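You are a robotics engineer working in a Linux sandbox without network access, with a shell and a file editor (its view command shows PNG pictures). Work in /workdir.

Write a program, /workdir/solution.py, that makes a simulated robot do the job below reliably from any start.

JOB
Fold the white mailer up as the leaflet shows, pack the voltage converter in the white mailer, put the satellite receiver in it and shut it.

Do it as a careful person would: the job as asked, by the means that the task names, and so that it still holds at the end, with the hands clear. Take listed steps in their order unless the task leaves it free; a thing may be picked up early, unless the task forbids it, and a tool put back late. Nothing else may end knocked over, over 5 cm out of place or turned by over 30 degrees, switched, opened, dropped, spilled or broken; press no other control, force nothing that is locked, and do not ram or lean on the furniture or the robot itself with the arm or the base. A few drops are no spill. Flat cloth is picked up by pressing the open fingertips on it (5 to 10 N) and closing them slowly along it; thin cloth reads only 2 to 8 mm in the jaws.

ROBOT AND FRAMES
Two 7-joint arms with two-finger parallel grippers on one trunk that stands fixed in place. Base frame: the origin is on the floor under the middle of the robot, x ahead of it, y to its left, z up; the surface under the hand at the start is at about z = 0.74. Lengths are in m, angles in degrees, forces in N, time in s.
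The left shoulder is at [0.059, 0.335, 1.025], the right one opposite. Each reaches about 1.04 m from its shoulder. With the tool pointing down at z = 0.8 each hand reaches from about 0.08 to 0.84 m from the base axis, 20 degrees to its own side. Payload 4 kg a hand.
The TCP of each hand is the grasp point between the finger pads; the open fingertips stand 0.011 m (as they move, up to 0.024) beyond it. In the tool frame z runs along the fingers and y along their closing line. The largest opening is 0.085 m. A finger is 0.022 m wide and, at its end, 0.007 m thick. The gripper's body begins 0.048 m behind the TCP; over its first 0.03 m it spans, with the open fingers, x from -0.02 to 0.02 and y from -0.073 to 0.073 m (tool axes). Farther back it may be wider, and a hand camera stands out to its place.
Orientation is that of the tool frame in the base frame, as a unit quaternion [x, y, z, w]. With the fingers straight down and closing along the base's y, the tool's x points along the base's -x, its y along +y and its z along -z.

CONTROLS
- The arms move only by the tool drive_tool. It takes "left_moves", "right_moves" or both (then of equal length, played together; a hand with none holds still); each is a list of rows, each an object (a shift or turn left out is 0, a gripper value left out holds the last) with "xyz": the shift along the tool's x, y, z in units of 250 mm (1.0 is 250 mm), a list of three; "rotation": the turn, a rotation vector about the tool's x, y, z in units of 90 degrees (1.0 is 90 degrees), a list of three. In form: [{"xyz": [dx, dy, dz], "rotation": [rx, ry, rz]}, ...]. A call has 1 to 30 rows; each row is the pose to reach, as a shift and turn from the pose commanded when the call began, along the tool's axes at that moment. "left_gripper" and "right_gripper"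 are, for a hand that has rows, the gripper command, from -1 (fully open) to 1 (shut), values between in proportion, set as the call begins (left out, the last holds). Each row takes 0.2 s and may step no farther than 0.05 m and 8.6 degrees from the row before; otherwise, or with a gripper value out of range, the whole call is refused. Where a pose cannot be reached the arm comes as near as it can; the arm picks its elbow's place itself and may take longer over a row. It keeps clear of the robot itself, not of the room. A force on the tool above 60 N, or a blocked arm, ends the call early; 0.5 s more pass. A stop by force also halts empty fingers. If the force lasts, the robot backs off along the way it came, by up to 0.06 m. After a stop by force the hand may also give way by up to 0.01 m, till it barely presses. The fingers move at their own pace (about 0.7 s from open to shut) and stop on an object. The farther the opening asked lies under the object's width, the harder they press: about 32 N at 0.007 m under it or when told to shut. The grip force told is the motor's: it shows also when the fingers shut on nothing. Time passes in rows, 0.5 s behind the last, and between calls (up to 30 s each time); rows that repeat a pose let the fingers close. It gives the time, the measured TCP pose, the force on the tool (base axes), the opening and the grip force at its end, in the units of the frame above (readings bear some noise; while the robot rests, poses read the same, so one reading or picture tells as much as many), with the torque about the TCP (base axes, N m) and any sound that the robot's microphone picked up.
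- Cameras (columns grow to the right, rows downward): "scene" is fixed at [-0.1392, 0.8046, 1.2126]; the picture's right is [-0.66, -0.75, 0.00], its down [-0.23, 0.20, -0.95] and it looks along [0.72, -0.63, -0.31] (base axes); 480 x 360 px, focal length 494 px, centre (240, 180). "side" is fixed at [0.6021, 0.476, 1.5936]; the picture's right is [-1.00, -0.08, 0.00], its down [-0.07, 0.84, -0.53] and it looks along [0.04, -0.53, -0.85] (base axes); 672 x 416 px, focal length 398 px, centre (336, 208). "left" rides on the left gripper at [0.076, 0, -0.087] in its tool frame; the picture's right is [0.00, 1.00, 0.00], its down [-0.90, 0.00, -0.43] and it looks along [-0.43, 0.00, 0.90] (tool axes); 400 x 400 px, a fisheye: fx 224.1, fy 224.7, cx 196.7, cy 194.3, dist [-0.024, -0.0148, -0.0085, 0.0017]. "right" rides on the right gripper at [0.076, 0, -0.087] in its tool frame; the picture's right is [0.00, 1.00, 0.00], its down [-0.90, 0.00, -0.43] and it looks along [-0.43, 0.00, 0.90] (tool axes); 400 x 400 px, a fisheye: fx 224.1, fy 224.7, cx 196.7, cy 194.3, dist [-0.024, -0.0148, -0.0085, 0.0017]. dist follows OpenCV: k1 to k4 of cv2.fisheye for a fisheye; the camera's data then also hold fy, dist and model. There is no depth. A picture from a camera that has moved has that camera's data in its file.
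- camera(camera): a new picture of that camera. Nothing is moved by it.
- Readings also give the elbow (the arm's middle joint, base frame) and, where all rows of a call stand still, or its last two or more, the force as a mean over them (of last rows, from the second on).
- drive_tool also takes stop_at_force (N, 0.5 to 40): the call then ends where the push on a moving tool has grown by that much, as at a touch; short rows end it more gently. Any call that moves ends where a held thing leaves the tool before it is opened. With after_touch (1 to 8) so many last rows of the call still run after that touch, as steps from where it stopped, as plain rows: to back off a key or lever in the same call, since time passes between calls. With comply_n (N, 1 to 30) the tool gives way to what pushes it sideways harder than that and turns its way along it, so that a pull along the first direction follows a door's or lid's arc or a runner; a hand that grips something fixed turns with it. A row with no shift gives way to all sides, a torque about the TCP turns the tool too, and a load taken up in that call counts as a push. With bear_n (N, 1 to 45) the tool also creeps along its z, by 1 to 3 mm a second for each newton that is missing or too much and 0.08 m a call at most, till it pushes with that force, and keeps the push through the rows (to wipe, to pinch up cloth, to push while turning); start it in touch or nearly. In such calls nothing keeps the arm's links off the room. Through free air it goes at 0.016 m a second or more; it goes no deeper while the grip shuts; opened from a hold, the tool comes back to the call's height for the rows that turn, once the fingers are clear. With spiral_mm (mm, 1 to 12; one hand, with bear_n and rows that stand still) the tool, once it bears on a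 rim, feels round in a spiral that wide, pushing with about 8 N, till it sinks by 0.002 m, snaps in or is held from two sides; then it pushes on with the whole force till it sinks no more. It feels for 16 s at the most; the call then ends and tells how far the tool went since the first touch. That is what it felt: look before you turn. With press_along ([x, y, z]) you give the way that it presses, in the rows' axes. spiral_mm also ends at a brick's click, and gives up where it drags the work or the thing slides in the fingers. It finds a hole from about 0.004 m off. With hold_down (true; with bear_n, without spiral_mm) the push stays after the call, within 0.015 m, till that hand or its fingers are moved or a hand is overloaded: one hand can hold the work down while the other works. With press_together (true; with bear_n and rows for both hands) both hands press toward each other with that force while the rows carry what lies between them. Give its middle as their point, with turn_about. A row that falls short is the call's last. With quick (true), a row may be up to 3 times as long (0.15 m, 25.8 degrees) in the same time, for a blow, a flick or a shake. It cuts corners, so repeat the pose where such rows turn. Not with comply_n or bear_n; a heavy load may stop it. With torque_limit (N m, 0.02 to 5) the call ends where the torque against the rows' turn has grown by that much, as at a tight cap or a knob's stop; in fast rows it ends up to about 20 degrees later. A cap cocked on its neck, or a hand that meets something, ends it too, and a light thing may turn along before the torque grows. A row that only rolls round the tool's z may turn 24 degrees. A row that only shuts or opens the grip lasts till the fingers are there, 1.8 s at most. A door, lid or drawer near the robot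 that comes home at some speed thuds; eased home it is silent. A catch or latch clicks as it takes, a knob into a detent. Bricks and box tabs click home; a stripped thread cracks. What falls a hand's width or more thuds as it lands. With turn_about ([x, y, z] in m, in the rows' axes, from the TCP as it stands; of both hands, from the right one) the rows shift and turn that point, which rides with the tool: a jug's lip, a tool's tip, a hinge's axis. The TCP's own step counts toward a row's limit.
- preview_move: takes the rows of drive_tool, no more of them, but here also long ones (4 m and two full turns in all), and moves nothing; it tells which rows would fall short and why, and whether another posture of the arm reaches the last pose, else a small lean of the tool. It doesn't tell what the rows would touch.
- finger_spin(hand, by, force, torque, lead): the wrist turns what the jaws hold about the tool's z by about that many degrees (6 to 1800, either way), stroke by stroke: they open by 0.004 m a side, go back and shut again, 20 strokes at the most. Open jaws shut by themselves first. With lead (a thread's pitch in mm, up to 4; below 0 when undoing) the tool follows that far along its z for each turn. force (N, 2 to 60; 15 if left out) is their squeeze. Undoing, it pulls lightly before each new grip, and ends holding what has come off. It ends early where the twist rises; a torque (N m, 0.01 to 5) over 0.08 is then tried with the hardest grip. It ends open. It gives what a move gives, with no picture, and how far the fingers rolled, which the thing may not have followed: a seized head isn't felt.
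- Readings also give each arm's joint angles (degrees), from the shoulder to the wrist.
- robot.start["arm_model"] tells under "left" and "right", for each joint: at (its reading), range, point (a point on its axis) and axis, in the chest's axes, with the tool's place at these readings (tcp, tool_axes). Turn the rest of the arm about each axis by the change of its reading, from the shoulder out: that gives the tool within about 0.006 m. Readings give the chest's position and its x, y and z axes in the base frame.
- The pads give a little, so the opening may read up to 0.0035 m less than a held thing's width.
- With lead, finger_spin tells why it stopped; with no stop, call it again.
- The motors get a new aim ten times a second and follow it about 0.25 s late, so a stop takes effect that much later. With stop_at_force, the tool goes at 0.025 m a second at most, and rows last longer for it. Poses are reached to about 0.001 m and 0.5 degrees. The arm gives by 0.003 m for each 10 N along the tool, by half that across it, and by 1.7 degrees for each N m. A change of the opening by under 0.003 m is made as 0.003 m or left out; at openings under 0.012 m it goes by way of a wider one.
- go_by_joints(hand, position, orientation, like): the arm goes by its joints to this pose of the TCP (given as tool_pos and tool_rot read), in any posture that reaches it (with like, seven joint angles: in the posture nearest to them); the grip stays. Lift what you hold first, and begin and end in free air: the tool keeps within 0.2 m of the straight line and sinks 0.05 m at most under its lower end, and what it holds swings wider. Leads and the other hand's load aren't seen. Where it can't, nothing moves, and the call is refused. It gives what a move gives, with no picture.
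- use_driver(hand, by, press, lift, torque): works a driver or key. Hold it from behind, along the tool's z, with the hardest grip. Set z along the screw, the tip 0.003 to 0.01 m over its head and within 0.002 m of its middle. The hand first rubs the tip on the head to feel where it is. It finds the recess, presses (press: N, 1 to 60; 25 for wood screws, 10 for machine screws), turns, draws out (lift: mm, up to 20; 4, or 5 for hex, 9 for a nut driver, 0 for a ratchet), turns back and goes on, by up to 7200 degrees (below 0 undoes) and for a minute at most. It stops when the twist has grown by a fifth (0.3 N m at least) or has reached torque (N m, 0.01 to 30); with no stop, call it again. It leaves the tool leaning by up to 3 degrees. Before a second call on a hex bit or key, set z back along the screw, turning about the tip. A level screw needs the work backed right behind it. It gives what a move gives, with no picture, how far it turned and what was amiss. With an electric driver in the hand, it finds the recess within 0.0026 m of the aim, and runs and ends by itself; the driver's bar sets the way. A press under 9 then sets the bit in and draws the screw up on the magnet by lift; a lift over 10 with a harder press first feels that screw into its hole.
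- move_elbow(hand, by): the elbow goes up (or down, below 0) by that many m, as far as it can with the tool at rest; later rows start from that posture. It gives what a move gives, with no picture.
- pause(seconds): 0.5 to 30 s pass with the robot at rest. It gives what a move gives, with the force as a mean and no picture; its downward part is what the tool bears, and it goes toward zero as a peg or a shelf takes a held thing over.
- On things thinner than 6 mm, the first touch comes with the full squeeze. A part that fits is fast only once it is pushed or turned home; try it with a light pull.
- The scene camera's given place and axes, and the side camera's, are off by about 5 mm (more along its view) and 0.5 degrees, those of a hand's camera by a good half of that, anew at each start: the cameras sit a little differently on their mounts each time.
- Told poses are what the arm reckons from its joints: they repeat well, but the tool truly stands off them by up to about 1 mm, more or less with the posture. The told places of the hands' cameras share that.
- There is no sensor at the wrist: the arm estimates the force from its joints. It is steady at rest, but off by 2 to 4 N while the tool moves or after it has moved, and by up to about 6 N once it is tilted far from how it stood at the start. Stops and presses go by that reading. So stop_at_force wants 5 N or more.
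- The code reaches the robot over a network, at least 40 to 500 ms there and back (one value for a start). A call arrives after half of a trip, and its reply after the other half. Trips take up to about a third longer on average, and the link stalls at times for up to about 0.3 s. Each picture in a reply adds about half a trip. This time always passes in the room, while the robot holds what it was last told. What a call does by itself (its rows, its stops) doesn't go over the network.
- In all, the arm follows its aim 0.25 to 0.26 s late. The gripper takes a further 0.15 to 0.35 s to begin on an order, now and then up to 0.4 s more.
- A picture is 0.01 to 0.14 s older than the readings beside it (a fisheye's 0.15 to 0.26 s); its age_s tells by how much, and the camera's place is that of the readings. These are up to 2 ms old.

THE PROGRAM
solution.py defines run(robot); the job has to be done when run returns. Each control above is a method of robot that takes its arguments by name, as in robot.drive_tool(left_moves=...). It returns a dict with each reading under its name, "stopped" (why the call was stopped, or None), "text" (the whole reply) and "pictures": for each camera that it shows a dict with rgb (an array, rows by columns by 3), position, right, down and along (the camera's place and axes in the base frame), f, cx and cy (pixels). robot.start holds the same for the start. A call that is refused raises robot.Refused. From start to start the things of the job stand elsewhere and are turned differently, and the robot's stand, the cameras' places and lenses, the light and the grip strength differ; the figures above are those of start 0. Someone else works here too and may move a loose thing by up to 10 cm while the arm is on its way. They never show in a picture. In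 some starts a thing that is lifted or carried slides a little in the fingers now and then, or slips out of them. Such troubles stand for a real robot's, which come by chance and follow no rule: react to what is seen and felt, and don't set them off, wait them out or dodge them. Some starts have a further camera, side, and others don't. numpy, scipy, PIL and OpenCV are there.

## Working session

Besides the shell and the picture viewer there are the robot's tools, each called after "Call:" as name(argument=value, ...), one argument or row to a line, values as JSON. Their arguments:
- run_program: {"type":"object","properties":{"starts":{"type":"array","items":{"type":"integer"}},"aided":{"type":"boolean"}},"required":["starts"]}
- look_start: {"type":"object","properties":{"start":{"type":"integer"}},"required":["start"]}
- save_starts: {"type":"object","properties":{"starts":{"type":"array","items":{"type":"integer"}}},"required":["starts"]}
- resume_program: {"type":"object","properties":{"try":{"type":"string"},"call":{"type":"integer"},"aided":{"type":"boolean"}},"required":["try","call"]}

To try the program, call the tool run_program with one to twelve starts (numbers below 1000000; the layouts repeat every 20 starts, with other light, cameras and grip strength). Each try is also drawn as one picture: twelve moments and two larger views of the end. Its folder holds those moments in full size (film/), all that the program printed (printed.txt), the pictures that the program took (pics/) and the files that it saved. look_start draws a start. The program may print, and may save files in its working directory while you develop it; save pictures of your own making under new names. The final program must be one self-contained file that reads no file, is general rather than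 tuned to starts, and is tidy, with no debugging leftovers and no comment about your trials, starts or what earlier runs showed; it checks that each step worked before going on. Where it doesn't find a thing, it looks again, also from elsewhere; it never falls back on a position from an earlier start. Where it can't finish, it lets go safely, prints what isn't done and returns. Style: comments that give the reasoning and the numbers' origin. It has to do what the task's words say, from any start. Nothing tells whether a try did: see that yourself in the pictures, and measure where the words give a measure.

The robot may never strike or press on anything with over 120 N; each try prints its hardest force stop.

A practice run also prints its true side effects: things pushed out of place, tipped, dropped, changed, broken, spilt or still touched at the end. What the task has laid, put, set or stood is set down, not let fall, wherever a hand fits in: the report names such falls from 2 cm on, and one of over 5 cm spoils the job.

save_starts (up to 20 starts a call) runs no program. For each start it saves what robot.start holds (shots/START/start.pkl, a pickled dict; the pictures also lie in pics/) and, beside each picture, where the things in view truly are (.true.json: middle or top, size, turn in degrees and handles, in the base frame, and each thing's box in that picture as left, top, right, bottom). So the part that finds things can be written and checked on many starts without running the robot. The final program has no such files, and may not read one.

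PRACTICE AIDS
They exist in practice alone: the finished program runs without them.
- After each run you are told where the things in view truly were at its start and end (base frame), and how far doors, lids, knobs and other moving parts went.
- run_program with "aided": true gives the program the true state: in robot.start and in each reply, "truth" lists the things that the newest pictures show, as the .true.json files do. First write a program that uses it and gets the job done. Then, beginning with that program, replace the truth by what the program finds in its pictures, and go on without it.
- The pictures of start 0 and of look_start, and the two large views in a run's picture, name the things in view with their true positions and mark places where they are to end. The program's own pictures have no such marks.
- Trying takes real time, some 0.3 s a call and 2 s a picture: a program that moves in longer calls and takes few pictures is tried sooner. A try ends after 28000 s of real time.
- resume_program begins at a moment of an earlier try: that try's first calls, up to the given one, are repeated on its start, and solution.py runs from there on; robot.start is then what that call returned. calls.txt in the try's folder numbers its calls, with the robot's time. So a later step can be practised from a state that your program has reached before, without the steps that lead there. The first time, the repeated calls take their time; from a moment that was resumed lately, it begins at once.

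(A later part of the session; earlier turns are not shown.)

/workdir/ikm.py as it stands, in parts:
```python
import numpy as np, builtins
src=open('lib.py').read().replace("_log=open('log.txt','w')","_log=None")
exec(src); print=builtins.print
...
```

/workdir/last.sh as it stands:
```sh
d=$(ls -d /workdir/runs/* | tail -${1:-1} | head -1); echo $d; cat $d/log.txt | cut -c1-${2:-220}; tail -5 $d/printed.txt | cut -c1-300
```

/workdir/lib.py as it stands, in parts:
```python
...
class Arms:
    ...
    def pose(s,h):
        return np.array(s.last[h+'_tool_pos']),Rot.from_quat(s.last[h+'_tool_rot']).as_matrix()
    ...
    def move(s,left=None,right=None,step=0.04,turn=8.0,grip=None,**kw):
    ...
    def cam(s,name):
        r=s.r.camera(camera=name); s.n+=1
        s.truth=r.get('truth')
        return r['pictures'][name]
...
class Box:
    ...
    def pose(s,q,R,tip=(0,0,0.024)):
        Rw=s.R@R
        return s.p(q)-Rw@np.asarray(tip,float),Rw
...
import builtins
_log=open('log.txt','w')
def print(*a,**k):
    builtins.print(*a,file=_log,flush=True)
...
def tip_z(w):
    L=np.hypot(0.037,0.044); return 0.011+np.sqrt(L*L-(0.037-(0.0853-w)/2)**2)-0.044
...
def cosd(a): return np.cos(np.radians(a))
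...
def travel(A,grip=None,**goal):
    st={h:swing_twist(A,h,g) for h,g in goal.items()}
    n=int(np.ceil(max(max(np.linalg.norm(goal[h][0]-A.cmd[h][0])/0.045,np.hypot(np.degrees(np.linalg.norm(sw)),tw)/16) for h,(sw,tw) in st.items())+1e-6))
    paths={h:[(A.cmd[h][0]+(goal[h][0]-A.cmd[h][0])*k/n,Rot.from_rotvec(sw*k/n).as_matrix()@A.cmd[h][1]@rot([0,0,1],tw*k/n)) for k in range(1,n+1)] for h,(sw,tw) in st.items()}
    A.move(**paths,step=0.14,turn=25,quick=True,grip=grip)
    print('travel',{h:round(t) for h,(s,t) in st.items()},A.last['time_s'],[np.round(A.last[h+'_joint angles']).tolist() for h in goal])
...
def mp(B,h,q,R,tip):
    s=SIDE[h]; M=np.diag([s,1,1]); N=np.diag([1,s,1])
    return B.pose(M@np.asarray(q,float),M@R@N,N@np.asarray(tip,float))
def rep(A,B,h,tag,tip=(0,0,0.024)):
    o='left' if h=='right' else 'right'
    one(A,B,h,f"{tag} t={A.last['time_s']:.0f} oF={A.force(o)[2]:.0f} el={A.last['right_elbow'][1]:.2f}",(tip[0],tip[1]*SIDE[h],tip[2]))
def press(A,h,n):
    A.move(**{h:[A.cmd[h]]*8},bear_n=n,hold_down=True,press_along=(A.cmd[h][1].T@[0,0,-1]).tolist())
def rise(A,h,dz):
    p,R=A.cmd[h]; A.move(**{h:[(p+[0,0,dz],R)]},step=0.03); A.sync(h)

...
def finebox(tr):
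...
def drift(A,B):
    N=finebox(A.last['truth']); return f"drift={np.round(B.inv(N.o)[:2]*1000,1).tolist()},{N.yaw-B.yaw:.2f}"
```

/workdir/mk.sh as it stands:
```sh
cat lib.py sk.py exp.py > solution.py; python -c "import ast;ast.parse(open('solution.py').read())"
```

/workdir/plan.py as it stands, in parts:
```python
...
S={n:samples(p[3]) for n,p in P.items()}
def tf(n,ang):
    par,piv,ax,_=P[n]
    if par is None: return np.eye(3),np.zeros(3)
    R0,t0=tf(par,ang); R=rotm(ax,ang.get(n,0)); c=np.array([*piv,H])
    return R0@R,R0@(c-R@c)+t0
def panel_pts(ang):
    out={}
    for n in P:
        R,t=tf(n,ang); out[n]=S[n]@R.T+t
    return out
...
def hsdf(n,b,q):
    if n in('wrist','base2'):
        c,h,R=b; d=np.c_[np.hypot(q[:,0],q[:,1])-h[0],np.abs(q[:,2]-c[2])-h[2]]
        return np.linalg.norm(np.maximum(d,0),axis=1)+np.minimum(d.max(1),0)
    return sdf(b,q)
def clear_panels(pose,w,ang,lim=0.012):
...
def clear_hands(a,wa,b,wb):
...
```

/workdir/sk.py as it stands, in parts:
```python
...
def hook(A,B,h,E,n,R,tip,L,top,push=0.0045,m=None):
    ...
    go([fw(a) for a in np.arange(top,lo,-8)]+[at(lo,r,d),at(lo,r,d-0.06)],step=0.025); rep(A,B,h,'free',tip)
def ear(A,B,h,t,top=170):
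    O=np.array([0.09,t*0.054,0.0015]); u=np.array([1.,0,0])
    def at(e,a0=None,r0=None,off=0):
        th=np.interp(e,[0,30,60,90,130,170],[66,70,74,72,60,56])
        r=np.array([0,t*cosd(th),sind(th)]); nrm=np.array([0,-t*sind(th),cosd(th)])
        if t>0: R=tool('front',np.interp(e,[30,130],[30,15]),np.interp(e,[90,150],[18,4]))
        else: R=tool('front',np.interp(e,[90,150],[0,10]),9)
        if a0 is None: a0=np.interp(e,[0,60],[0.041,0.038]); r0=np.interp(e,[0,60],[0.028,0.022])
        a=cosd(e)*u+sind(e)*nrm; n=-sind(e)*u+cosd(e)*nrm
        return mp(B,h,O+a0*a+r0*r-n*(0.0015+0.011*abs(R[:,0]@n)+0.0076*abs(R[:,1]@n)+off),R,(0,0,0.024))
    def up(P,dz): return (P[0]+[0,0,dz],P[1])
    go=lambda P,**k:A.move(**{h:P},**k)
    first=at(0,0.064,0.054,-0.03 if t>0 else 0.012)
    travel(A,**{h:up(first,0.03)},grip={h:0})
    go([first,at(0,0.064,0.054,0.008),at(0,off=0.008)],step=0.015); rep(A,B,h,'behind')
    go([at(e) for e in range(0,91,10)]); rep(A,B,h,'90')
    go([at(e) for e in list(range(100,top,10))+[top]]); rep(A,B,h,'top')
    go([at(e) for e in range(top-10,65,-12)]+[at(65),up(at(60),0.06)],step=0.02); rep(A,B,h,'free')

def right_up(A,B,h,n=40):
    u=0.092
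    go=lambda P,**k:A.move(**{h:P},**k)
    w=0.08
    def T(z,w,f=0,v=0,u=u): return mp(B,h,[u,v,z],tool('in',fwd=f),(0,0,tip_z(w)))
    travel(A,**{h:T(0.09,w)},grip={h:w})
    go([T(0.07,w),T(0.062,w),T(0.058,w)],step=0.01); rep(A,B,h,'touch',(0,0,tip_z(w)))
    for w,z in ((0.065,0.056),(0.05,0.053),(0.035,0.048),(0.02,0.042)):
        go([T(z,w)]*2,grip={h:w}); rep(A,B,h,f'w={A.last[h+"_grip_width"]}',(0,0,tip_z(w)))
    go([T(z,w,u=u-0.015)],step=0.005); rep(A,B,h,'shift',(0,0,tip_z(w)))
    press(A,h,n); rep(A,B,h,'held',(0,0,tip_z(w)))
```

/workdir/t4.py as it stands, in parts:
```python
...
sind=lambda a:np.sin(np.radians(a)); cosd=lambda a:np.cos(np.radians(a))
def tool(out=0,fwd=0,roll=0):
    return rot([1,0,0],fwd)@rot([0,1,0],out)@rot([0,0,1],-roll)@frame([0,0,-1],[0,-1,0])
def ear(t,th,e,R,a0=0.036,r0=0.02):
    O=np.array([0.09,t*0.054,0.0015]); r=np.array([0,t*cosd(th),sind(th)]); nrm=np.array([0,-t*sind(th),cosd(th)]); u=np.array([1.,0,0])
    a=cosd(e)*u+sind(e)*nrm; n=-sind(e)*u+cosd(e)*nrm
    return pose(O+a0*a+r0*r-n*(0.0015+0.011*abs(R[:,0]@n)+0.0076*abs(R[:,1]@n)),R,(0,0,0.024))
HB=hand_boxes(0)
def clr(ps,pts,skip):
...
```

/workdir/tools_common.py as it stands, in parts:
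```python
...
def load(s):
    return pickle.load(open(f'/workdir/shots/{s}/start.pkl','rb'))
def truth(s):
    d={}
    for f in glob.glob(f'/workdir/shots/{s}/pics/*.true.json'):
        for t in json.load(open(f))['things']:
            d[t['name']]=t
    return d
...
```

```bash
cd /workdir && cat > t6.py <<'E'
from t4 import *
def ep(t,th,e,R,a0,r0,off=0):
    p,R=ear(t,th,e,R,a0,r0); nrm=np.array([0,-t*sind(th),cosd(th)])
    return p-off*nrm,R
def earangle(ps,t,ta):
    nm='rB' if t>0 else 'rF'
    for e in list(range(180,-31,-3)):
        R,tt=tf(nm,{'B':ta,'F':ta,nm:e}); q=(S[nm]@R.T+tt-ps[0])@ps[1]
        d=min((hsdf(n,b,q).min()-H,n) for n,b in HB.items() if n[:3] in('pad','bac','spr','fol'))
        if d[0]<0: return e+2,d[1]
    return None,''
def show(t,keys,tas):
    for k in keys:
        ps=pose(np.array(k[:3])/1000,tool(k[3],k[4]),(0,0,0.024)); row=[]
        for ta in tas:
            e,w=earangle(ps,t,ta); nm='rB' if t>0 else 'rF'
            pts={k:v for k,v in panel_pts({'B':ta,'F':ta,'L':0,nm:max(e or 0,0)}).items() if k[0]!='l'}
            d,ww=clr(ps,pts,nm if e is not None and e>0 else ''); row.append(f'| {ta}: e={e} {w:6s} {d*1000:5.1f} {ww:10s}')
        print(k,*row)
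if __name__=='__main__':
  for t in (1,-1):
    keys=[]
    for e in (0,15,30,45,60,90,130,170):
        th=np.interp(e,[0,30,60,90,130,170],[66,70,74,72,60,56])
        o,f=(np.interp(e,[30,130],[30,15]),np.interp(e,[90,150],[18,4])) if t>0 else (np.interp(e,[90,150],[0,10]),9)
        a0=np.interp(e,[0,60],[0.041,0.038]); r0=np.interp(e,[0,60],[0.028,0.022])
        p,R=ear(t,th,e,tool(o,f),a0,r0); keys.append([round(x*1000) for x in p+R@[0,0,0.024]]+[round(o),round(f)])
    show(t,keys,(55,68,80))
E
python t6.py
```

```text
[131, 77, 22, 30, 18] | 55: e=29 back+    9.1 rB:spring+ | 68: e=17 back+    7.9 rB:fol+    | 80: e=5 pad+     2.2 rW:coup+  
[132, 67, 25, 30, 18] | 55: e=35 back+   13.4 rB:spring+ | 68: e=29 back+   11.7 rB:fol+    | 80: e=17 back+    9.7 rW:fol+   
[131, 56, 28, 30, 18] | 55: e=44 back+   17.3 rB:spring+ | 68: e=38 back+   15.4 rB:spring+ | 80: e=29 back+   14.4 rB:fol+   
[127, 45, 29, 28, 18] | 55: e=53 back+   17.9 rB:spring+ | 68: e=50 back+   16.5 rB:spring+ | 80: e=44 back+   16.1 rB:fol+   
[120, 35, 30, 26, 18] | 55: e=62 back+   17.2 rB:spring+ | 68: e=62 back+   16.9 rB:spring+ | 80: e=59 back+   17.8 rB:fol+   
[99, 25, 34, 21, 18] | 55: e=89 pad+    18.0 rB:spring+ | 68: e=92 back+   19.7 rB:spring+ | 80: e=89 back+   19.9 rB:spring+
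[75, 33, 39, 15, 9] | 55: e=128 pad+    25.1 rB:spring+ | 68: e=131 pad+    21.5 B:pad-     | 80: e=146 pad+     9.1 L:mount   
[54, 53, 29, 15, 4] | 55: e=170 pad+     5.3 B:pad-     | 68: e=182 pad-    -0.7 B:pad-     | 80: e=182 pad-   -10.6 L:mount   
[131, -76, 22, 0, 9] | 55: e=32 back+    5.8 rF:spring+ | 68: e=11 pad+     5.0 rF:spring+ | 80: e=-7 pad-     4.5 rF:spring+
[132, -67, 25, 0, 9] | 55: e=41 back+    7.1 rF:spring+ | 68: e=23 pad+     6.6 rF:fol+    | 80: e=8 pad+     6.4 rF:spring+
[132, -56, 27, 0, 9] | 55: e=53 back+    6.3 rF:coup+   | 68: e=41 back+    6.8 rF:fol+    | 80: e=26 pad+     7.5 rF:fol+   
[128, -45, 29, 0, 9] | 55: e=62 back+    6.3 rF:spring+ | 68: e=56 back+    6.4 rF:fol+    | 80: e=44 back+    7.8 rF:fol+   
[121, -35, 30, 0, 9] | 55: e=71 back+    4.5 rF:spring+ | 68: e=71 back+    4.9 rF:fol+    | 80: e=65 back+    7.3 rF:fol+   
[99, -25, 34, 0, 9] | 55: e=98 back+    4.7 rF:spring+ | 68: e=101 back+    4.5 rF:spring+ | 80: e=104 back+    7.3 rF:spring+
[76, -32, 40, 7, 9] | 55: e=125 pad+    15.5 rF:spring+ | 68: e=134 pad+    13.7 rF:spring+ | 80: e=143 pad+    12.9 rF:fol+   
[55, -51, 30, 10, 9] | 55: e=170 pad+     6.8 F:pad-     | 68: e=179 pad-     1.3 F:pad+     | 80: e=182 pad+    -4.4 F:pad+    
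```

```bash
cd /workdir && cat > t7.py <<'E'
from t6 import *
show(1,[[156,75,70,30,18],[156,88,40,30,18],[152,96,24,30,18],[143,98,20,30,18],[141,90,20,30,18],[141,80,21,30,18],[140,70,23,30,18],[136,57,27,30,18],[129,45,29,28,18]],(52,58,68,76))
print()
for o,f in ((0,2),(-8,2)):
  show(-1,[[130,-106,70,o,f],[130,-106,30,o,f],[131,-90,27,o,f],[132,-75,27,o,f],[131,-58,27,o,f],[127,-45,29,o,f],[120,-35,30,o,f],[99,-25,34,0,6]],(54,60,69,80))
E
python t7.py
```

```text
[156, 75, 70, 30, 18] | 52: e=None         34.8 rW:pad+    | 58: e=None         29.3 rW:pad+    | 68: e=None         24.6 rW:back+   | 76: e=None         21.4 rW:back+  
[156, 88, 40, 30, 18] | 52: e=None         10.3 rB:pad+    | 58: e=None          9.0 rB:pad+    | 68: e=None         10.7 rB:pad+    | 76: e=None         14.6 rB:pad+   
[152, 96, 24, 30, 18] | 52: e=None          7.4 rB:back+   | 58: e=None          9.0 rB:back+   | 68: e=None         14.0 rW:coup+   | 76: e=None          8.3 rW:coup+  
[143, 98, 20, 30, 18] | 52: e=-4 back+    2.7 rB:back+   | 58: e=-10 back+    5.9 rB:back+   | 68: e=None          7.1 rW:coup+   | 76: e=None         -1.1 rW:coup+  
[141, 90, 20, 30, 18] | 52: e=8 back+   18.5 rB:fol+    | 58: e=5 back+   17.5 rB:fol+    | 68: e=-4 back+    3.6 rB:back+   | 76: e=-13 back+    2.2 rW:coup+  
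[141, 80, 21, 30, 18] | 52: e=17 back+   18.3 rB:spring+ | 58: e=14 back+   17.3 rB:spring+ | 68: e=8 back+   16.2 rB:fol+    | 76: e=-1 back+    0.0 rB:back+  
[140, 70, 23, 30, 18] | 52: e=26 back+   14.3 rO:pad-    | 58: e=23 back+   14.3 rO:pad-    | 68: e=17 back+   14.3 rO:pad-    | 76: e=11 back+   14.3 rO:pad-   
[136, 57, 27, 30, 18] | 52: e=38 back+   16.9 rO:pad-    | 58: e=38 back+   16.9 rO:pad-    | 68: e=32 back+   16.9 rO:pad-    | 76: e=29 back+   16.9 rO:pad-   
[129, 45, 29, 28, 18] | 52: e=50 back+   19.2 rO:pad-    | 58: e=50 back+   18.4 rB:spring+ | 68: e=50 back+   17.9 rB:spring+ | 76: e=44 back+   17.2 rB:fol+   

[130, -106, 70, 0, 2] | 54: e=None         22.5 rF:pad+    | 60: e=None         21.7 rF:pad+    | 69: e=None         24.5 rF:pad+    | 80: e=None         32.3 rF:pad+   
[130, -106, 30, 0, 2] | 54: e=-19 pad+     8.1 rF:pad+    | 60: e=-25 pad-    12.8 rF:pad+    | 69: e=None         18.2 rF:spring+ | 80: e=None         25.0 rF:spring+
[131, -90, 27, 0, 2] | 54: e=14 pad+    13.7 rF:spring+ | 60: e=5 pad+    12.8 rF:spring+ | 69: e=-10 pad+     5.3 rF:pad+    | 80: e=-19 pad-    10.4 rF:spring+
[132, -75, 27, 0, 2] | 54: e=38 back+    8.9 rF:fol+    | 60: e=29 back+    9.2 rF:spring+ | 69: e=17 pad+     8.4 rF:spring+ | 80: e=-1 pad+     0.4 rF:pad+   
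[131, -58, 27, 0, 2] | 54: e=56 back+    5.3 rF:spring+ | 60: e=50 back+    6.6 rF:spring+ | 69: e=41 back+    6.6 rF:fol+    | 80: e=26 pad+     6.5 rF:fol+   
[127, -45, 29, 0, 2] | 54: e=65 back+    5.5 rF:spring+ | 60: e=65 back+    7.0 rF:spring+ | 69: e=59 back+    7.2 rF:fol+    | 80: e=50 back+    7.7 rF:fol+   
[120, -35, 30, 0, 2] | 54: e=74 back+    4.8 rF:spring+ | 60: e=74 back+    6.5 rF:spring+ | 69: e=71 back+    6.7 rF:fol+    | 80: e=68 back+    7.7 rF:fol+   
[99, -25, 34, 0, 6] | 54: e=98 back+    5.7 rF:spring+ | 60: e=98 back+    6.2 rF:spring+ | 69: e=98 back+    5.7 rF:spring+ | 80: e=101 back+    7.8 rF:spring+
[130, -106, 70, -8, 2] | 54: e=None         21.6 rF:pad+    | 60: e=None         20.9 rF:pad+    | 69: e=None         23.9 rF:pad+    | 80: e=None         32.0 rF:pad+   
[130, -106, 30, -8, 2] | 54: e=-19 pad+     7.2 rF:pad+    | 60: e=-25 pad-    12.0 rF:pad+    | 69: e=None         16.4 rF:spring+ | 80: e=None         24.0 rF:spring+
[131, -90, 27, -8, 2] | 54: e=17 back+   10.2 rF:fol+    | 60: e=8 pad+     9.4 rF:fol+    | 69: e=-10 pad+     4.5 rF:pad+    | 80: e=-19 pad-     8.5 rF:spring+
[132, -75, 27, -8, 2] | 54: e=44 back+    5.1 rF:spring+ | 60: e=38 back+    4.6 rF:spring+ | 69: e=20 pad+     4.4 rF:spring+ | 80: e=2 pad+     4.4 rF:fol+   
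[131, -58, 27, -8, 2] | 54: e=62 back+    1.6 rF:spring+ | 60: e=56 back+    2.6 rF:fol+    | 69: e=50 back+    2.0 rF:fol+    | 80: e=32 back+    2.4 rF:spring+
[127, -45, 29, -8, 2] | 54: e=71 back+    2.3 rF:fol+    | 60: e=68 back+    3.2 rF:fol+    | 69: e=65 back+    2.7 rF:fol+    | 80: e=56 back+    3.9 rF:fol+   
[120, -35, 30, -8, 2] | 54: e=80 back+    1.9 rF:fol+    | 60: e=80 back+    3.2 rF:fol+    | 69: e=77 back+    2.8 rF:fol+    | 80: e=74 back+    4.1 rF:fol+   
[99, -25, 34, 0, 6] | 54: e=98 back+    5.7 rF:spring+ | 60: e=98 back+    6.2 rF:spring+ | 69: e=98 back+    5.7 rF:spring+ | 80: e=101 back+    7.8 rF:spring+
```

```bash
cd /workdir && python - <<'E'
s=open('sk.py').read()
i=s.index('def ear('); j=s.index('def right_up')
s=s[:i]+'''def key(B,h,k,cam='front',tip=(0,0,0.024)):
    return mp(B,h,np.array(k[:3])/1000,tool(cam,k[3],k[4]),tip)
EAR={1:[(156,75,80,30,18),(158,88,40,30,18),(152,97,24,30,18),(142,98,20,30,18),(141,80,21,30,18),(140,70,23,30,18),(136,57,27,30,17),(129,45,29,28,15),(120,35,30,26,12),(110,28,32,23,10),(99,25,34,20,8),(87,27,37,17,6),(75,33,39,15,4),(63,42,35,15,4),(54,53,29,15,4)],
    -1:[(130,-106,80,0,-6),(130,-106,35,0,-6),(131,-90,32,0,-5),(132,-75,29,0,-2),(131,-58,28,0,2),(127,-45,29,0,3),(120,-35,30,0,4),(110,-28,32,0,5),(99,-25,34,0,6),(87,-27,37,2,6),(76,-32,39,3,6),(64,-41,35,4,6),(55,-51,30,4,6)]}
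def ear(A,B,h,t):
    K=EAR[t]; go=lambda P,**k:A.move(**{h:[key(B,h,q) for q in P]},**k)
    travel(A,**{h:key(B,h,K[0])},grip={h:0})
    go(K[1:-4],step=0.01); rep(A,B,h,'90')
    go(K[-4:],step=0.008); rep(A,B,h,'top')
    k=K[-6]
    go(K[-2:-7:-1]+[(k[0]+8,k[1],90,k[3],k[4])],step=0.02); rep(A,B,h,'free')
'''+s[j:]
open('sk.py','w').write(s)
E
cat > exp.py <<'E'
def run(robot):
    A=Arms(robot); B=finebox(robot.start['truth'])
    ear(A,B,'left',1); ear(A,B,'left',-1)
    print(drift(A,B))
    rise(A,'right',0.09)
    travel(A,right=mp(B,'right',[0.2,0,0.1],tool('front',0),(0,0,0.024)))
    right_up(A,B,'left')
    print(drift(A,B))
    A.cam('scene'); A.cam('left'); A.cam('right')
E
./mk.sh; sed -n 40,46p runs/031_start4/calls.txt
```

```text
40 102.9 s drive_tool
41 105.0 s drive_tool
42 107.0 s drive_tool
43 109.2 s drive_tool
44 110.5 s drive_tool
45 112.7 s drive_tool
46 115.3 s drive_tool
```

Call:
resume_program(
  try="031_start4",
  call=43,
  aided=true,
)

```text
start 4: the program ran to its end; ended at 154 s after 21 calls; force stops 0; side effects: pm box left front ear is still touched; pm box lid is still touched; pm box left back ear is still touched; picture: runs/032_start4/film.png
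truly, at the start (base frame, m): white mailer middle [0.368, 0.089, 0.741], turned -97.0 degrees; voltage converter middle [0.596, -0.269, 0.761], turned 116.0 degrees; white mailer inside top [0.372, 0.088, 0.743], turned -97.0 degrees; satellite receiver middle [0.512, -0.311, 0.761], turned 116.0 degrees; small work board middle [0.554, -0.29, 0.746], turned 116.0 degrees; white mailer back wall middle [0.452, 0.078, 0.741], turned to -0.0 degrees (shut 90.0, open 0.0); white mailer lid middle [0.534, 0.068, 0.741], turned to -0.0 degrees (shut 90.0, open 0.0); white mailer left back ear middle [0.464, 0.192, 0.741], turned to 0.0 degrees (shut 90.0, open 0.0); white mailer right back ear middle [0.437, -0.034, 0.741], turned to 0.0 degrees (shut 90.0, open 0.0); white mailer left lid wing middle [0.547, 0.172, 0.741], turned to 0.0 degrees (shut 90.0, open 0.0); white mailer right lid wing middle [0.522, -0.035, 0.741], turned to 0.0 degrees (shut 90.0, open 0.0); white mailer left outer wall middle [0.383, 0.212, 0.741], turned to -0.0 degrees (shut 90.0, open 0.0); white mailer right outer wall middle [0.353, -0.034, 0.741], turned to -0.0 degrees (shut 90.0, open 0.0); white mailer tuck flap middle [0.613, 0.059, 0.741], turned to -0.0 degrees (shut 90.0, open 0.0); white mailer front wall middle [0.285, 0.099, 0.741], turned to 0.0 degrees (shut 90.0, open 0.0); white mailer left wall top middle [0.387, 0.246, 0.741], turned to 0.0 degrees (shut 90.0, open 0.0)
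truly, at the end (base frame, m): white mailer middle [0.369, 0.088, 0.741], turned -97.0 degrees; voltage converter middle [0.596, -0.269, 0.761], turned 116.0 degrees; white mailer inside top [0.373, 0.087, 0.743], turned -97.0 degrees; satellite receiver middle [0.512, -0.311, 0.761], turned 116.0 degrees; white mailer left back ear middle [0.411, 0.168, 0.772], turned to 104.0 degrees (shut 90.0, open 0.0); white mailer left front ear middle [0.349, 0.175, 0.77], turned to 103.7 degrees (shut 90.0, open 0.0); white mailer left outer wall middle [0.383, 0.211, 0.742], turned to 0.1 degrees (shut 90.0, open 0.0); white mailer left lid wing middle [0.446, 0.184, 0.855], turned to -0.0 degrees (shut 90.0, open 0.0); white mailer back wall middle [0.424, 0.081, 0.772], turned to 86.6 degrees (shut 90.0, open 0.0); white mailer front wall middle [0.317, 0.094, 0.772], turned to 92.6 degrees (shut 90.0, open 0.0); white mailer left wall top middle [0.387, 0.245, 0.742], turned to -0.5 degrees (shut 90.0, open 0.0); white mailer lid middle [0.433, 0.08, 0.854], turned to -4.5 degrees (shut 90.0, open 0.0); white mailer right lid wing middle [0.421, -0.023, 0.855], turned to 1.4 degrees (shut 90.0, open 0.0); white mailer right inner wall middle [0.347, -0.102, 0.742], turned to -0.0 degrees (shut 90.0, open 0.0); white mailer right wall top middle [0.351, -0.069, 0.742], turned to -0.0 degrees (shut 90.0, open 0.0); white mailer left inner wall middle [0.391, 0.278, 0.742], turned to 0.4 degrees (shut 90.0, open 0.0)
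truly, parts that move: white mailer back wall turns from 90 (shut) to 0 (open) degrees: -0 at the start, -0 to 86.6 on the way, 86.6 at the end; white mailer lid turns from 90 (shut) to 0 (open) degrees: -0 at the start, -4.5 to 1.2 on the way, -4.5 at the end; white mailer left back ear turns from 90 (shut) to 0 (open) degrees: 0 at the start, -1.1 to 169.6 on the way, 104 at the end; white mailer right back ear turns from 90 (shut) to 0 (open) degrees: 0 at the start, -1.1 to 168.7 on the way, 86.1 at the end; white mailer left lid wing turns from 90 (shut) to 0 (open) degrees: 0 at the start, 0 to 0 on the way, -0 at the end; white mailer right lid wing turns from 90 (shut) to 0 (open) degrees: 0 at the start, 0 to 1.5 on the way, 1.4 at the end; white mailer left outer wall turns from 90 (shut) to 0 (open) degrees: -0 at the start, -0 to 0.1 on the way, 0.1 at the end; white mailer right outer wall turns from 90 (shut) to 0 (open) degrees: -0 at the start, -0 to -0 on the way, 0 at the end
```

```bash
cd /workdir && ./last.sh 1 200
```

```text
/workdir/runs/032_start4
travel {'left': 8} 111.2 [[-56.0, 55.0, -68.0, 124.0, 47.0, 24.0, 155.0]]
[2] 90 t=117 oF=45 el=-0.13 tip=[-99.3, 26.4, 34.4] F=[-2.2, 1.5, 1.7] M[0.369, 0.088, 0.741] -97.0 tilt0 LBE=90.2 RBE=86.1 RFE=88.4 BW=69.8 FW=57.9 LFE=-1.0
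[3] top t=119 oF=45 el=-0.13 tip=[-54.1, 54.3, 28.3] F=[-0.1, -1.3, 0.2] M[0.369, 0.088, 0.741] -97.0 tilt0 LBE=169.6 BW=52.7 RFE=88.4 RBE=86.1 FW=57.9 L=0.9 LFE=-1.0
[4] free t=121 oF=45 el=-0.13 tip=[-118.8, 28.9, 90.0] F=[1.4, 0.8, 0.1] M[0.369, 0.088, 0.741] -97.0 tilt0 RFE=88.4 RBE=86.1 FW=57.9 BW=52.6 LBE=86.2 LFE=-1.0
travel {'left': -3} 122.4 [[-22.0, 29.0, -59.0, 133.0, 34.0, 42.0, 124.0]]
[6] 90 t=127 oF=45 el=-0.13 tip=[-99.3, -24.4, 33.8] F=[-2.5, -0.8, 0.7] M[0.369, 0.088, 0.741] -97.0 tilt0 LFE=100.7 RFE=88.4 FW=83.6 RBE=86.1 LBE=86.2 BW=52.6 L=0.9
[7] top t=129 oF=45 el=-0.13 tip=[-55.1, -49.6, 29.7] F=[0.9, 2.0, 2.0] M[0.369, 0.088, 0.741] -97.0 tilt0 LFE=169.3 FW=58.2 RFE=88.4 RBE=86.1 BW=52.6 LBE=86.2 L=0.9
[8] free t=131 oF=46 el=-0.13 tip=[-118.9, -27.6, 90.3] F=[1.1, -1.0, 1.1] M[0.369, 0.088, 0.741] -97.0 tilt0 RFE=88.4 RBE=86.1 FW=57.9 BW=52.6 LFE=86.5 LBE=86.2 L=0.9
drift=[-0.5, 0.3],-0.07
travel {'right': 0} 134.9 [[43.0, 22.0, 8.0, 118.0, -5.0, 40.0, 141.0]]
travel {'left': -90} 137.5 [[17.0, 25.0, -11.0, 120.0, 8.0, 36.0, 63.0]]
[12] touch t=139 oF=2 el=-0.22 tip=[-92.3, 1.6, 60.6] F=[0.1, -0.3, 10.6] M[0.369, 0.088, 0.741] -97.0 tilt0 LFE=86.8 LBE=86.6 FW=63.4 BW=58.9 RFE=88.4
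[13] w=0.0672 t=140 oF=2 el=-0.22 tip=[-92.6, 1.4, 57.7] F=[0.5, 0.5, 5.7] M[0.369, 0.088, 0.741] -97.0 tilt0 LFE=86.4 LBE=86.4 FW=71.7 BW=67.6 RLW=1.4 L=0.8
[14] w=0.052 t=146 oF=2 el=-0.22 tip=[-92.8, 1.0, 53.9] F=[1.2, -0.6, 5.1] M[0.369, 0.088, 0.741] -97.0 tilt0 LFE=86.3 LBE=86.4 FW=79.6 BW=75.9 RLW=1.4 L=0.8
[15] w=0.036 t=148 oF=2 el=-0.22 tip=[-92.9, 1.3, 49.6] F=[2.0, -0.1, 6.3] M[0.369, 0.088, 0.741] -97.0 tilt0 LBE=85.9 LFE=86.0 RLW=1.4 FW=87.4 BW=83.5 L=0.8
[16] w=0.0127 t=150 oF=2 el=-0.22 tip=[-93.2, 0.6, 43.8] F=[1.6, -1.3, 11.2] M[0.369, 0.088, 0.741] -97.0 tilt0 LFE=85.9 LBE=86.0 FW=91.1 BW=84.6 RLW=1.4 L=-0.9
[17] shift t=151 oF=2 el=-0.22 tip=[-77.4, 0.9, 44.2] F=[0.4, -0.6, 6.8] M[0.369, 0.088, 0.741] -97.0 tilt0 LBE=103.6 LFE=103.5 FW=89.8 BW=83.9 L=-0.9 RLW=1.4
[18] held t=153 oF=2 el=-0.22 tip=[-77.0, 2.6, 40.4] F=[-0.4, -4.1, 39.8] M[0.369, 0.088, 0.741] -97.0 tilt0 LBE=104.0 LFE=103.6 BW=86.5 FW=92.6 L=-4.5 RLW=1.4
drift=[-0.0, 0.1],0.05
```

```bash
cd /workdir && cat > t8.py <<'E'
from t4 import *
M=np.diag([-1,1,1.]); N=np.diag([1,-1,1.])
p,R=pose([0.077,0,0.041],tool(0,6,90),(0,0,0.0243)); Hh=(M@p,M@R@N)
ang0={'B':90,'F':90,'L':0,'rB':88,'rF':88,'lB':104,'lF':104}
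print(clear_panels(Hh,0.015,ang0))
w=0.045
for (u,z,o,f,w,O,ph) in ((0.215,0.01,1,0,0,8,12),(0.19,0.06,1,3,0,33,45),(0.155,0.092,1,6,0,52,66),(0.118,0.106,5,8,0,72,90),(0.085,0.108,15,8,0.045,88,108),(0.066,0.100,25,8,0.045,90,132),(0.054,0.085,28,8,0.045,90,158),(0.053,0.068,26,8,0.045,90,180),(0.052,0.05,15,8,0.045,90,203),(0.052,0.03,0,8,0.045,90,225),(0.066,0.024,0,8,0.03,90,243),(0.085,0.018,0,8,0.0097,90,270)):
    ps=pose([u,0,z],tool(o,f),(0,w/2 if w else 0.0076,tip_z(w)))
    ang=dict(ang0,rO=O,rT=(ph-O)/2,rI=(ph-O)/2)
    print(u,z,clear_panels(ps,w,ang,0.008),'| hands',clear_hands(ps,w,Hh,0.015))
E
python t8.py
```

```text
L:coup-=-2.8 lF:pad+=-4.7 lF:back+=-3.2 lB:pad-=-4.5 lB:back-=0.9 lW:coup-=-2.4
0.215 0.01 rI:pad+=-3.3 rI:back+=-2.0 | hands 154(vision,cam)
0.19 0.06 rI:pad+=-1.9 rI:back+=-6.6 | hands 113(coup+,cam)
0.155 0.092 rI:pad+=-4.2 rI:back+=-4.4 | hands 76(coup+,cam)
0.118 0.106 rI:pad+=3.2 rI:back+=-0.9 | hands 51(coup+,cam)
0.085 0.108 rI:pad+=-4.1 rI:back+=-2.2 | hands 42(coup+,cam)
0.066 0.1 rI:pad+=-1.8 rI:back+=6.6 | hands 35(coup+,cam)
0.054 0.085 rO:pad-=-1.1 rT:pad-=-1.1 rI:pad+=-0.4 | hands 30(coup+,cam)
0.053 0.068 rO:pad-=-1.5 rO:back-=5.9 rT:pad-=4.0 rT:back-=6.3 rI:pad+=-1.5 rF:pad-=0.4 rB:pad-=0.5 | hands 29(coup+,cam)
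0.052 0.05 rO:pad-=0.6 rO:back-=5.7 rT:pad-=6.4 rI:pad+=-2.6 rF:pad-=2.4 rF:back-=8.0 rB:pad-=2.3 | hands 13(coup+,cam)
0.052 0.03 rO:pad-=2.1 rO:back-=4.0 rT:pad-=2.1 rT:back-=4.8 rI:pad+=-1.2 rF:pad-=3.8 rF:back-=5.7 rB:pad-=3.8 rB:back-=5.7 | hands 12(base2,cam)
0.066 0.024 rO:pad-=1.1 rO:back-=3.0 rT:pad-=1.1 rT:spring-=3.0 rI:pad+=-0.6 rI:back+=6.1 rF:pad-=2.8 rF:back-=4.7 rB:pad-=2.8 rB:back-=4.7 | hands 19(base2,cam)
0.085 0.018 rO:pad-=-0.2 rO:spring-=1.3 rT:pad-=4.4 rT:spring-=1.3 rI:pad+=0.2 rI:spring+=1.7 rF:pad-=1.5 rF:back-=3.4 rB:pad-=1.5 rB:back-=3.4 | hands 27(base2,cam)
```

```bash
cd /workdir && python - <<'E'
s=open('sk.py').read()
j=s.index('def right_up')
s=s[:j]+'''def right_up(A,B,h,n=40):
    u=0.092
    go=lambda P,**k:A.move(**{h:P},**k)
    def T(z,w,f=0,v=0,u=u): return mp(B,h,[u,v,z],tool('in',fwd=f),(0,0,tip_z(w)))
    w=0.085
    travel(A,**{h:T(0.09,w,v=0.002)},grip={h:w})
    go([T(0.07,w,v=0.002),T(0.062,w,v=0.002),T(0.057,w,v=0.002)],step=0.01); rep(A,B,h,'touch',(0,0,tip_z(w)))
    w=0.045
    go([T(0.048,w,v=0.001)]*3,grip={h:w}); rep(A,B,h,f'w={A.last[h+"_grip_width"]}',(0,0,tip_z(w)))
    w=0.02
    go([T(0.044,w,4),T(0.041,w,8),T(0.041,w,10)],grip={h:w}); rep(A,B,h,f'w={A.last[h+"_grip_width"]}',(0,0,tip_z(w)))
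    go([T(0.041,w,10,u=u-0.015)],step=0.005); rep(A,B,h,'shift',(0,0,tip_z(w)))
    press(A,h,n); rep(A,B,h,f'held w={A.last[h+"_grip_width"]}',(0,0,tip_z(w)))
def side(A,B,h):
    go=lambda P,**k:A.move(**{h:P},**k)
    R=tool('front',1); tip=(0,0.0076,0.024); L=0.1256
    travel(A,**{h:mp(B,h,[0.226,0,0.04],R,tip)},grip={h:0})
    hook(A,B,h,[0.219,0,0],[1,0,0],R,tip,L,32,0.0055)
    def K(u,z,o,f,w): return mp(B,h,[u/1000,0,z/1000],tool('front',o,f),(0,w/2 if w else 0.0076,tip_z(w)))
    go([K(228,5,1,0,0)]+[K(93.4+122*cosd(a),125.6*sind(a)-14,1,min(8,a/7),0) for a in range(10,71,5)],step=0.012); rep(A,B,h,'70',tip)
    w=0.05; tip=(0,w/2,tip_z(w))
    go([K(125,107,5,8,w),K(105,110,10,8,w),K(85,108,17,8,w),K(66,100,25,8,w),K(55,86,30,8,w),K(52,74,30,8,w)],grip={h:w},step=0.008); rep(A,B,h,'170',tip)
    go([K(51,62,24,8,w),K(49,48,14,8,w),K(48,34,0,8,w)],step=0.006); rep(A,B,h,'220',tip)
    for u,z,w in ((62,26,0.035),(75,21,0.022),(85.2,18,0.0097)):
        go([K(u,z,0,8,w)]*2,grip={h:w if w>0.01 else 0}); rep(A,B,h,f'w={A.last[h+"_grip_width"]}',(0,w/2,tip_z(w))); sounds(A)
def sounds(A):
    for l in A.last['text'].split('\\n'):
        if not (l.startswith(('left_','right_','time_s','chest','left joints allow','right joints allow','truth')) or 'changed by as much' in l): print('     >',l[:300])
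'''
open('sk.py','w').write(s)
E
cat > exp.py <<'E'
def run(robot):
    A=Arms(robot); B=Box(0.3690,0.0885,-97.1)
    right_up(A,B,'left')
    side(A,B,'right')
    A.cam('scene'); A.cam('left'); A.cam('right'); A.cam('side')
E
./mk.sh; sed -n 52,56p runs/032_start4/calls.txt; python - <<'E'
import sys
src=open('/workdir/lib.py').read().replace("_log=open('log.txt','w')","_log=None")
exec(src)
import builtins
from tools_common import *
B=finebox(load(4)['truth']) if 'truth' in load(4) else finebox(list(truth(4).values()))
builtins.print(B.o,B.yaw)
E
```

```text
52 132.7 s drive_tool
53 134.9 s drive_tool
54 137.5 s drive_tool
55 138.9 s drive_tool
56 140.5 s drive_tool
[0.3682 0.0887 0.74  ] -96.95055218866094
```

Call:
resume_program(
  try="032_start4",
  call=54,
  aided=true,
)

```text
start 4: the program ran to its end; ended at 186 s after 23 calls; force stops 0; side effects: pm box right front ear is still touched; pm box right back ear is still touched; pm box left back ear is still touched; pm box left front ear is still touched; pm box lid is still touched; picture: runs/033_start4/film.png
truly, at the start (base frame, m): white mailer middle [0.368, 0.089, 0.741], turned -97.0 degrees; voltage converter middle [0.596, -0.269, 0.761], turned 116.0 degrees; white mailer inside top [0.372, 0.088, 0.743], turned -97.0 degrees; satellite receiver middle [0.512, -0.311, 0.761], turned 116.0 degrees; small work board middle [0.554, -0.29, 0.746], turned 116.0 degrees; white mailer back wall middle [0.452, 0.078, 0.741], turned to -0.0 degrees (shut 90.0, open 0.0); white mailer lid middle [0.534, 0.068, 0.741], turned to -0.0 degrees (shut 90.0, open 0.0); white mailer left back ear middle [0.464, 0.192, 0.741], turned to 0.0 degrees (shut 90.0, open 0.0);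 white mailer right back ear middle [0.437, -0.034, 0.741], turned to 0.0 degrees (shut 90.0, open 0.0); white mailer left lid wing middle [0.547, 0.172, 0.741], turned to 0.0 degrees (shut 90.0, open 0.0); white mailer right lid wing middle [0.522, -0.035, 0.741], turned to 0.0 degrees (shut 90.0, open 0.0); white mailer left outer wall middle [0.383, 0.212, 0.741], turned to -0.0 degrees (shut 90.0, open 0.0); white mailer right outer wall middle [0.353, -0.034, 0.741], turned to -0.0 degrees (shut 90.0, open 0.0); white mailer tuck flap middle [0.613, 0.059, 0.741], turned to -0.0 degrees (shut 90.0, open 0.0); white mailer front wall middle [0.285, 0.099, 0.741], turned to 0.0 degrees (shut 90.0, open 0.0); white mailer left wall top middle [0.387, 0.246, 0.741], turned to 0.0 degrees (shut 90.0, open 0.0)
truly, at the end (base frame, m): white mailer middle [0.369, 0.088, 0.741], turned -97.0 degrees; voltage converter middle [0.596, -0.269, 0.761], turned 116.0 degrees; white mailer inside top [0.373, 0.088, 0.743], turned -97.0 degrees; satellite receiver middle [0.512, -0.311, 0.761], turned 116.0 degrees; white mailer right front ear middle [0.329, 0.001, 0.77], turned to 87.2 degrees (shut 90.0, open 0.0); white mailer right back ear middle [0.387, -0.006, 0.77], turned to 87.1 degrees (shut 90.0, open 0.0); white mailer left front ear middle [0.349, 0.174, 0.77], turned to 107.9 degrees (shut 90.0, open 0.0); white mailer left back ear middle [0.409, 0.167, 0.77], turned to 106.3 degrees (shut 90.0, open 0.0); white mailer right outer wall middle [0.354, -0.035, 0.742], turned to 0.7 degrees (shut 90.0, open 0.0); white mailer right wall top middle [0.35, -0.069, 0.742], turned to 0.3 degrees (shut 90.0, open 0.0); white mailer left outer wall middle [0.384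, 0.211, 0.742], turned to 0.1 degrees (shut 90.0, open 0.0); white mailer left lid wing middle [0.432, 0.186, 0.855], turned to -0.6 degrees (shut 90.0, open 0.0); white mailer front wall middle [0.317, 0.094, 0.772], turned to 92.5 degrees (shut 90.0, open 0.0); white mailer back wall middle [0.421, 0.082, 0.772], turned to 92.6 degrees (shut 90.0, open 0.0); white mailer left wall top middle [0.388, 0.245, 0.742], turned to -0.5 degrees (shut 90.0, open 0.0); white mailer lid middle [0.419, 0.082, 0.855], turned to -2.1 degrees (shut 90.0, open 0.0)
truly, parts that move: white mailer back wall turns from 90 (shut) to 0 (open) degrees: -0 at the start, -0 to 92.6 on the way, 92.6 at the end; white mailer lid turns from 90 (shut) to 0 (open) degrees: -0 at the start, -2.4 to 1 on the way, -2.1 at the end; white mailer left back ear turns from 90 (shut) to 0 (open) degrees: 0 at the start, -1.1 to 169.6 on the way, 106.3 at the end; white mailer right back ear turns from 90 (shut) to 0 (open) degrees: 0 at the start, 0 to 87.1 on the way, 87.1 at the end; white mailer left lid wing turns from 90 (shut) to 0 (open) degrees: 0 at the start, -0.6 to 0 on the way, -0.6 at the end; white mailer right lid wing turns from 90 (shut) to 0 (open) degrees: 0 at the start, 0 to 1.4 on the way, 1.4 at the end; white mailer left outer wall turns from 90 (shut) to 0 (open) degrees: -0 at the start, -0 to 0.1 on the way, 0.1 at the end; white mailer right outer wall turns from 90 (shut) to 0 (open) degrees: -0 at the start, -0 to 0.7 on the way, 0.7 at the end
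```

```bash
cd /workdir && ./last.sh 1 240
```

```text
/workdir/runs/033_start4
travel {'left': 1} 138.8 [[16.0, 26.0, -12.0, 120.0, 8.0, 36.0, 64.0]]
[2] touch t=140 oF=2 el=-0.23 tip=[-90.9, 4.1, 60.7] F=[1.6, -0.3, 9.7] M[0.369, 0.088, 0.741] -97.0 tilt0 LBE=86.7 LFE=87.3 BW=57.3 FW=63.2 RFE=88.4
[3] w=0.058 t=142 oF=2 el=-0.23 tip=[-91.4, 1.4, 49.7] F=[2.0, -0.6, 5.6] M[0.369, 0.088, 0.742] -97.0 tilt0 LBE=85.8 LFE=86.6 BW=79.7 FW=81.5 RLW=1.4 L=0.8
[4] w=0.0208 t=143 oF=2 el=-0.23 tip=[-91.4, 0.6, 43.3] F=[1.0, -0.1, 10.8] M[0.369, 0.088, 0.741] -97.0 tilt0 LFE=86.3 LBE=85.5 LLW=-0.6 RLW=1.4 FW=92.5 BW=92.5 L=-1.5
[5] shift t=144 oF=2 el=-0.23 tip=[-76.4, 0.6, 43.2] F=[-1.0, 0.8, 7.3] M[0.369, 0.088, 0.741] -97.0 tilt0 LFE=105.3 LBE=103.5 LLW=-0.6 FW=92.1 BW=92.5 L=-1.3 RLW=1.4
[6] held w=0.0268 t=146 oF=2 el=-0.23 tip=[-74.7, 3.9, 39.4] F=[0.3, -2.4, 38.7] M[0.369, 0.088, 0.741] -97.0 tilt0 LFE=106.5 LBE=104.9 LLW=-0.6 FW=92.6 BW=92.6 L=-2.4 RLW=1.4
travel {'right': 1} 147.5 [[36.0, 28.0, 4.0, 127.0, -6.0, 25.0, 147.0]]
[8] push lag=5.1 d=-5.5 t=150 oF=39 el=-0.19 tip=[218.6, 0.1, -0.0] F=[7.2, -0.8, 6.8] M[0.369, 0.088, 0.741] -97.0 tilt0 LFE=106.6 LBE=105.0 LLW=-0.6 FW=92.6 BW=92.6 L=-2.3
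[9] rise lag=1.3 t=158 oF=39 el=-0.21 tip=[195.9, 0.5, 64.3] F=[-1.2, -2.5, -1.1] M[0.369, 0.088, 0.741] -97.0 tilt0 LFE=106.9 LBE=105.3 LLW=-0.6 RIW=-1.4 FW=92.6 BW=92.6 L=-2.3 RLW=1.4 ROW=0.7
[11] push lag=5.3 d=-5.5 t=163 oF=38 el=-0.19 tip=[218.5, 0.1, -0.1] F=[7.5, -0.6, 6.3] M[0.369, 0.088, 0.741] -97.0 tilt0 RIW=-1.4 LFE=107.0 LBE=105.4 LLW=-0.6 FW=92.6 BW=92.6 ROW=0.7 L=-2.2
[12] rise lag=1.4 t=169 oF=38 el=-0.21 tip=[195.9, 0.2, 64.2] F=[-0.8, -1.3, 0.1] M[0.369, 0.088, 0.741] -97.0 tilt0 LFE=107.3 LBE=105.7 LLW=-0.6 RIW=-1.1 FW=92.6 BW=92.6 L=-2.3 RLW=1.4 ROW=0.7
[14] 70 t=175 oF=38 el=-0.19 tip=[136.8, -0.7, 104.0] F=[0.5, -2.3, -0.2] M[0.369, 0.088, 0.741] -97.0 tilt0 LFE=107.5 LBE=105.9 RLW=1.4 LLW=-0.6 FW=92.6 BW=92.6 L=-2.3 RFE=88.4 RBE=86.7
[15] 170 t=179 oF=38 el=-0.28 tip=[53.1, -0.0, 73.4] F=[-1.1, -0.4, 1.9] M[0.369, 0.088, 0.741] -97.0 tilt0 LFE=107.6 LBE=106.0 RFE=88.4 RBE=86.7 RLW=1.4 LLW=-0.6 ROW=0.7 FW=92.6 BW=92.6 L=-2.2
[16] 220 t=181 oF=38 el=-0.09 tip=[48.9, 0.6, 33.9] F=[-0.9, -1.3, 0.4] M[0.369, 0.088, 0.741] -97.0 tilt0 RFE=88.4 RBE=86.7 LFE=107.7 LBE=106.1 ROW=0.7 LLW=-0.6 RLW=1.4 FW=92.6 BW=92.6
[17] w=0.0352 t=182 oF=38 el=-0.09 tip=[63.2, -0.1, 26.0] F=[-2.5, -1.5, 0.1] M[0.369, 0.088, 0.741] -97.0 tilt0 RFE=88.4 RBE=86.7 LFE=107.7 LBE=106.1 ROW=0.7 LLW=-0.6 RLW=1.4 FW=92.6 BW=92.6
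[18] w=0.0221 t=184 oF=38 el=-0.09 tip=[75.8, 0.2, 21.0] F=[-0.7, -1.1, 1.5] M[0.369, 0.088, 0.741] -97.0 tilt0 RFE=88.4 RBE=86.7 LFE=107.8 LBE=106.2 ROW=0.7 LLW=-0.6 RLW=1.4 FW=92.6 BW=92.6
[19] w=0.0032 t=185 oF=38 el=-0.09 tip=[88.0, 0.1, 17.4] F=[0.6, -0.1, 2.1] M[0.369, 0.088, 0.741] -97.0 tilt0 RFE=87.1 RBE=86.9 LFE=107.8 LBE=106.3 ROW=0.7 LLW=-0.6 RLW=1.4 FW=92.5 BW=92.6
```

```bash
cd /workdir && python - <<'E'
s=open('sk.py').read()
i=s.index('def side('); j=s.index('def sounds')
s=s[:i]+'''def side(A,B,h):
    go=lambda P,**k:A.move(**{h:P},**k)
    w=0.05; R=tool('front',5); tip=(0,-w/2,tip_z(w)); L=0.1256
    travel(A,**{h:mp(B,h,[0.226,0,0.04],R,tip)},grip={h:w})
    hook(A,B,h,[0.219,0,0],[1,0,0],R,tip,L,32,0.0055)
    def P(u,z,f): return mp(B,h,[u/1000,0,z/1000],tool('front',5,f),tip)
    arc=lambda a:P(93.4+122*cosd(a),125.6*sind(a)-13,min(8,a/8))
    go([P(228,5,0)]+[arc(a) for a in range(10,81,5)],step=0.012); rep(A,B,h,'80',tip)
    def K(u,z,o,f,w): return mp(B,h,[u/1000,0,z/1000],tool('front',o,f),(0,w/2,tip_z(w)))
    go([arc(a) for a in range(70,24,-15)]+[P(220,55,4),P(220,100,4),K(228,100,0,4,w),K(228,45,0,4,w)],step=0.03); rep(A,B,h,'behind',tip)
    tip=(0,w/2,tip_z(w))
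    go([K(97+125.6*cosd(a),125.6*sind(a)-16,0,min(8,a/7),w) for a in range(30,76,5)]+[K(120,108,5,8,w),K(105,110,10,8,w),K(85,108,17,8,w),K(66,100,25,8,w),K(55,86,30,8,w),K(52,74,30,8,w)],step=0.012); rep(A,B,h,'170',tip)
    go([K(51,62,24,8,w),K(49,48,14,8,w),K(48,34,0,8,w)],step=0.006); rep(A,B,h,'220',tip)
    for u,z,w in ((62,26,0.035),(75,21,0.022),(85.2,18,0.0097)):
        go([K(u,z,0,8,w)]*2,grip={h:w if w>0.01 else 0}); rep(A,B,h,f'w={A.last[h+"_grip_width"]}',(0,w/2,tip_z(w))); sounds(A)
'''+s[j:]
open('sk.py','w').write(s)
E
cat > exp.py <<'E'
def run(robot):
    A=Arms(robot); B=Box(0.3690,0.0885,-97.1)
    side(A,B,'right')
    A.cam('scene'); A.cam('left'); A.cam('right'); A.cam('side')
E
./mk.sh; sed -n 58,62p runs/033_start4/calls.txt
```

```text
58 142.8 s drive_tool
59 144.1 s drive_tool
60 146.3 s drive_tool
61 147.5 s drive_tool
62 150.5 s drive_tool
```

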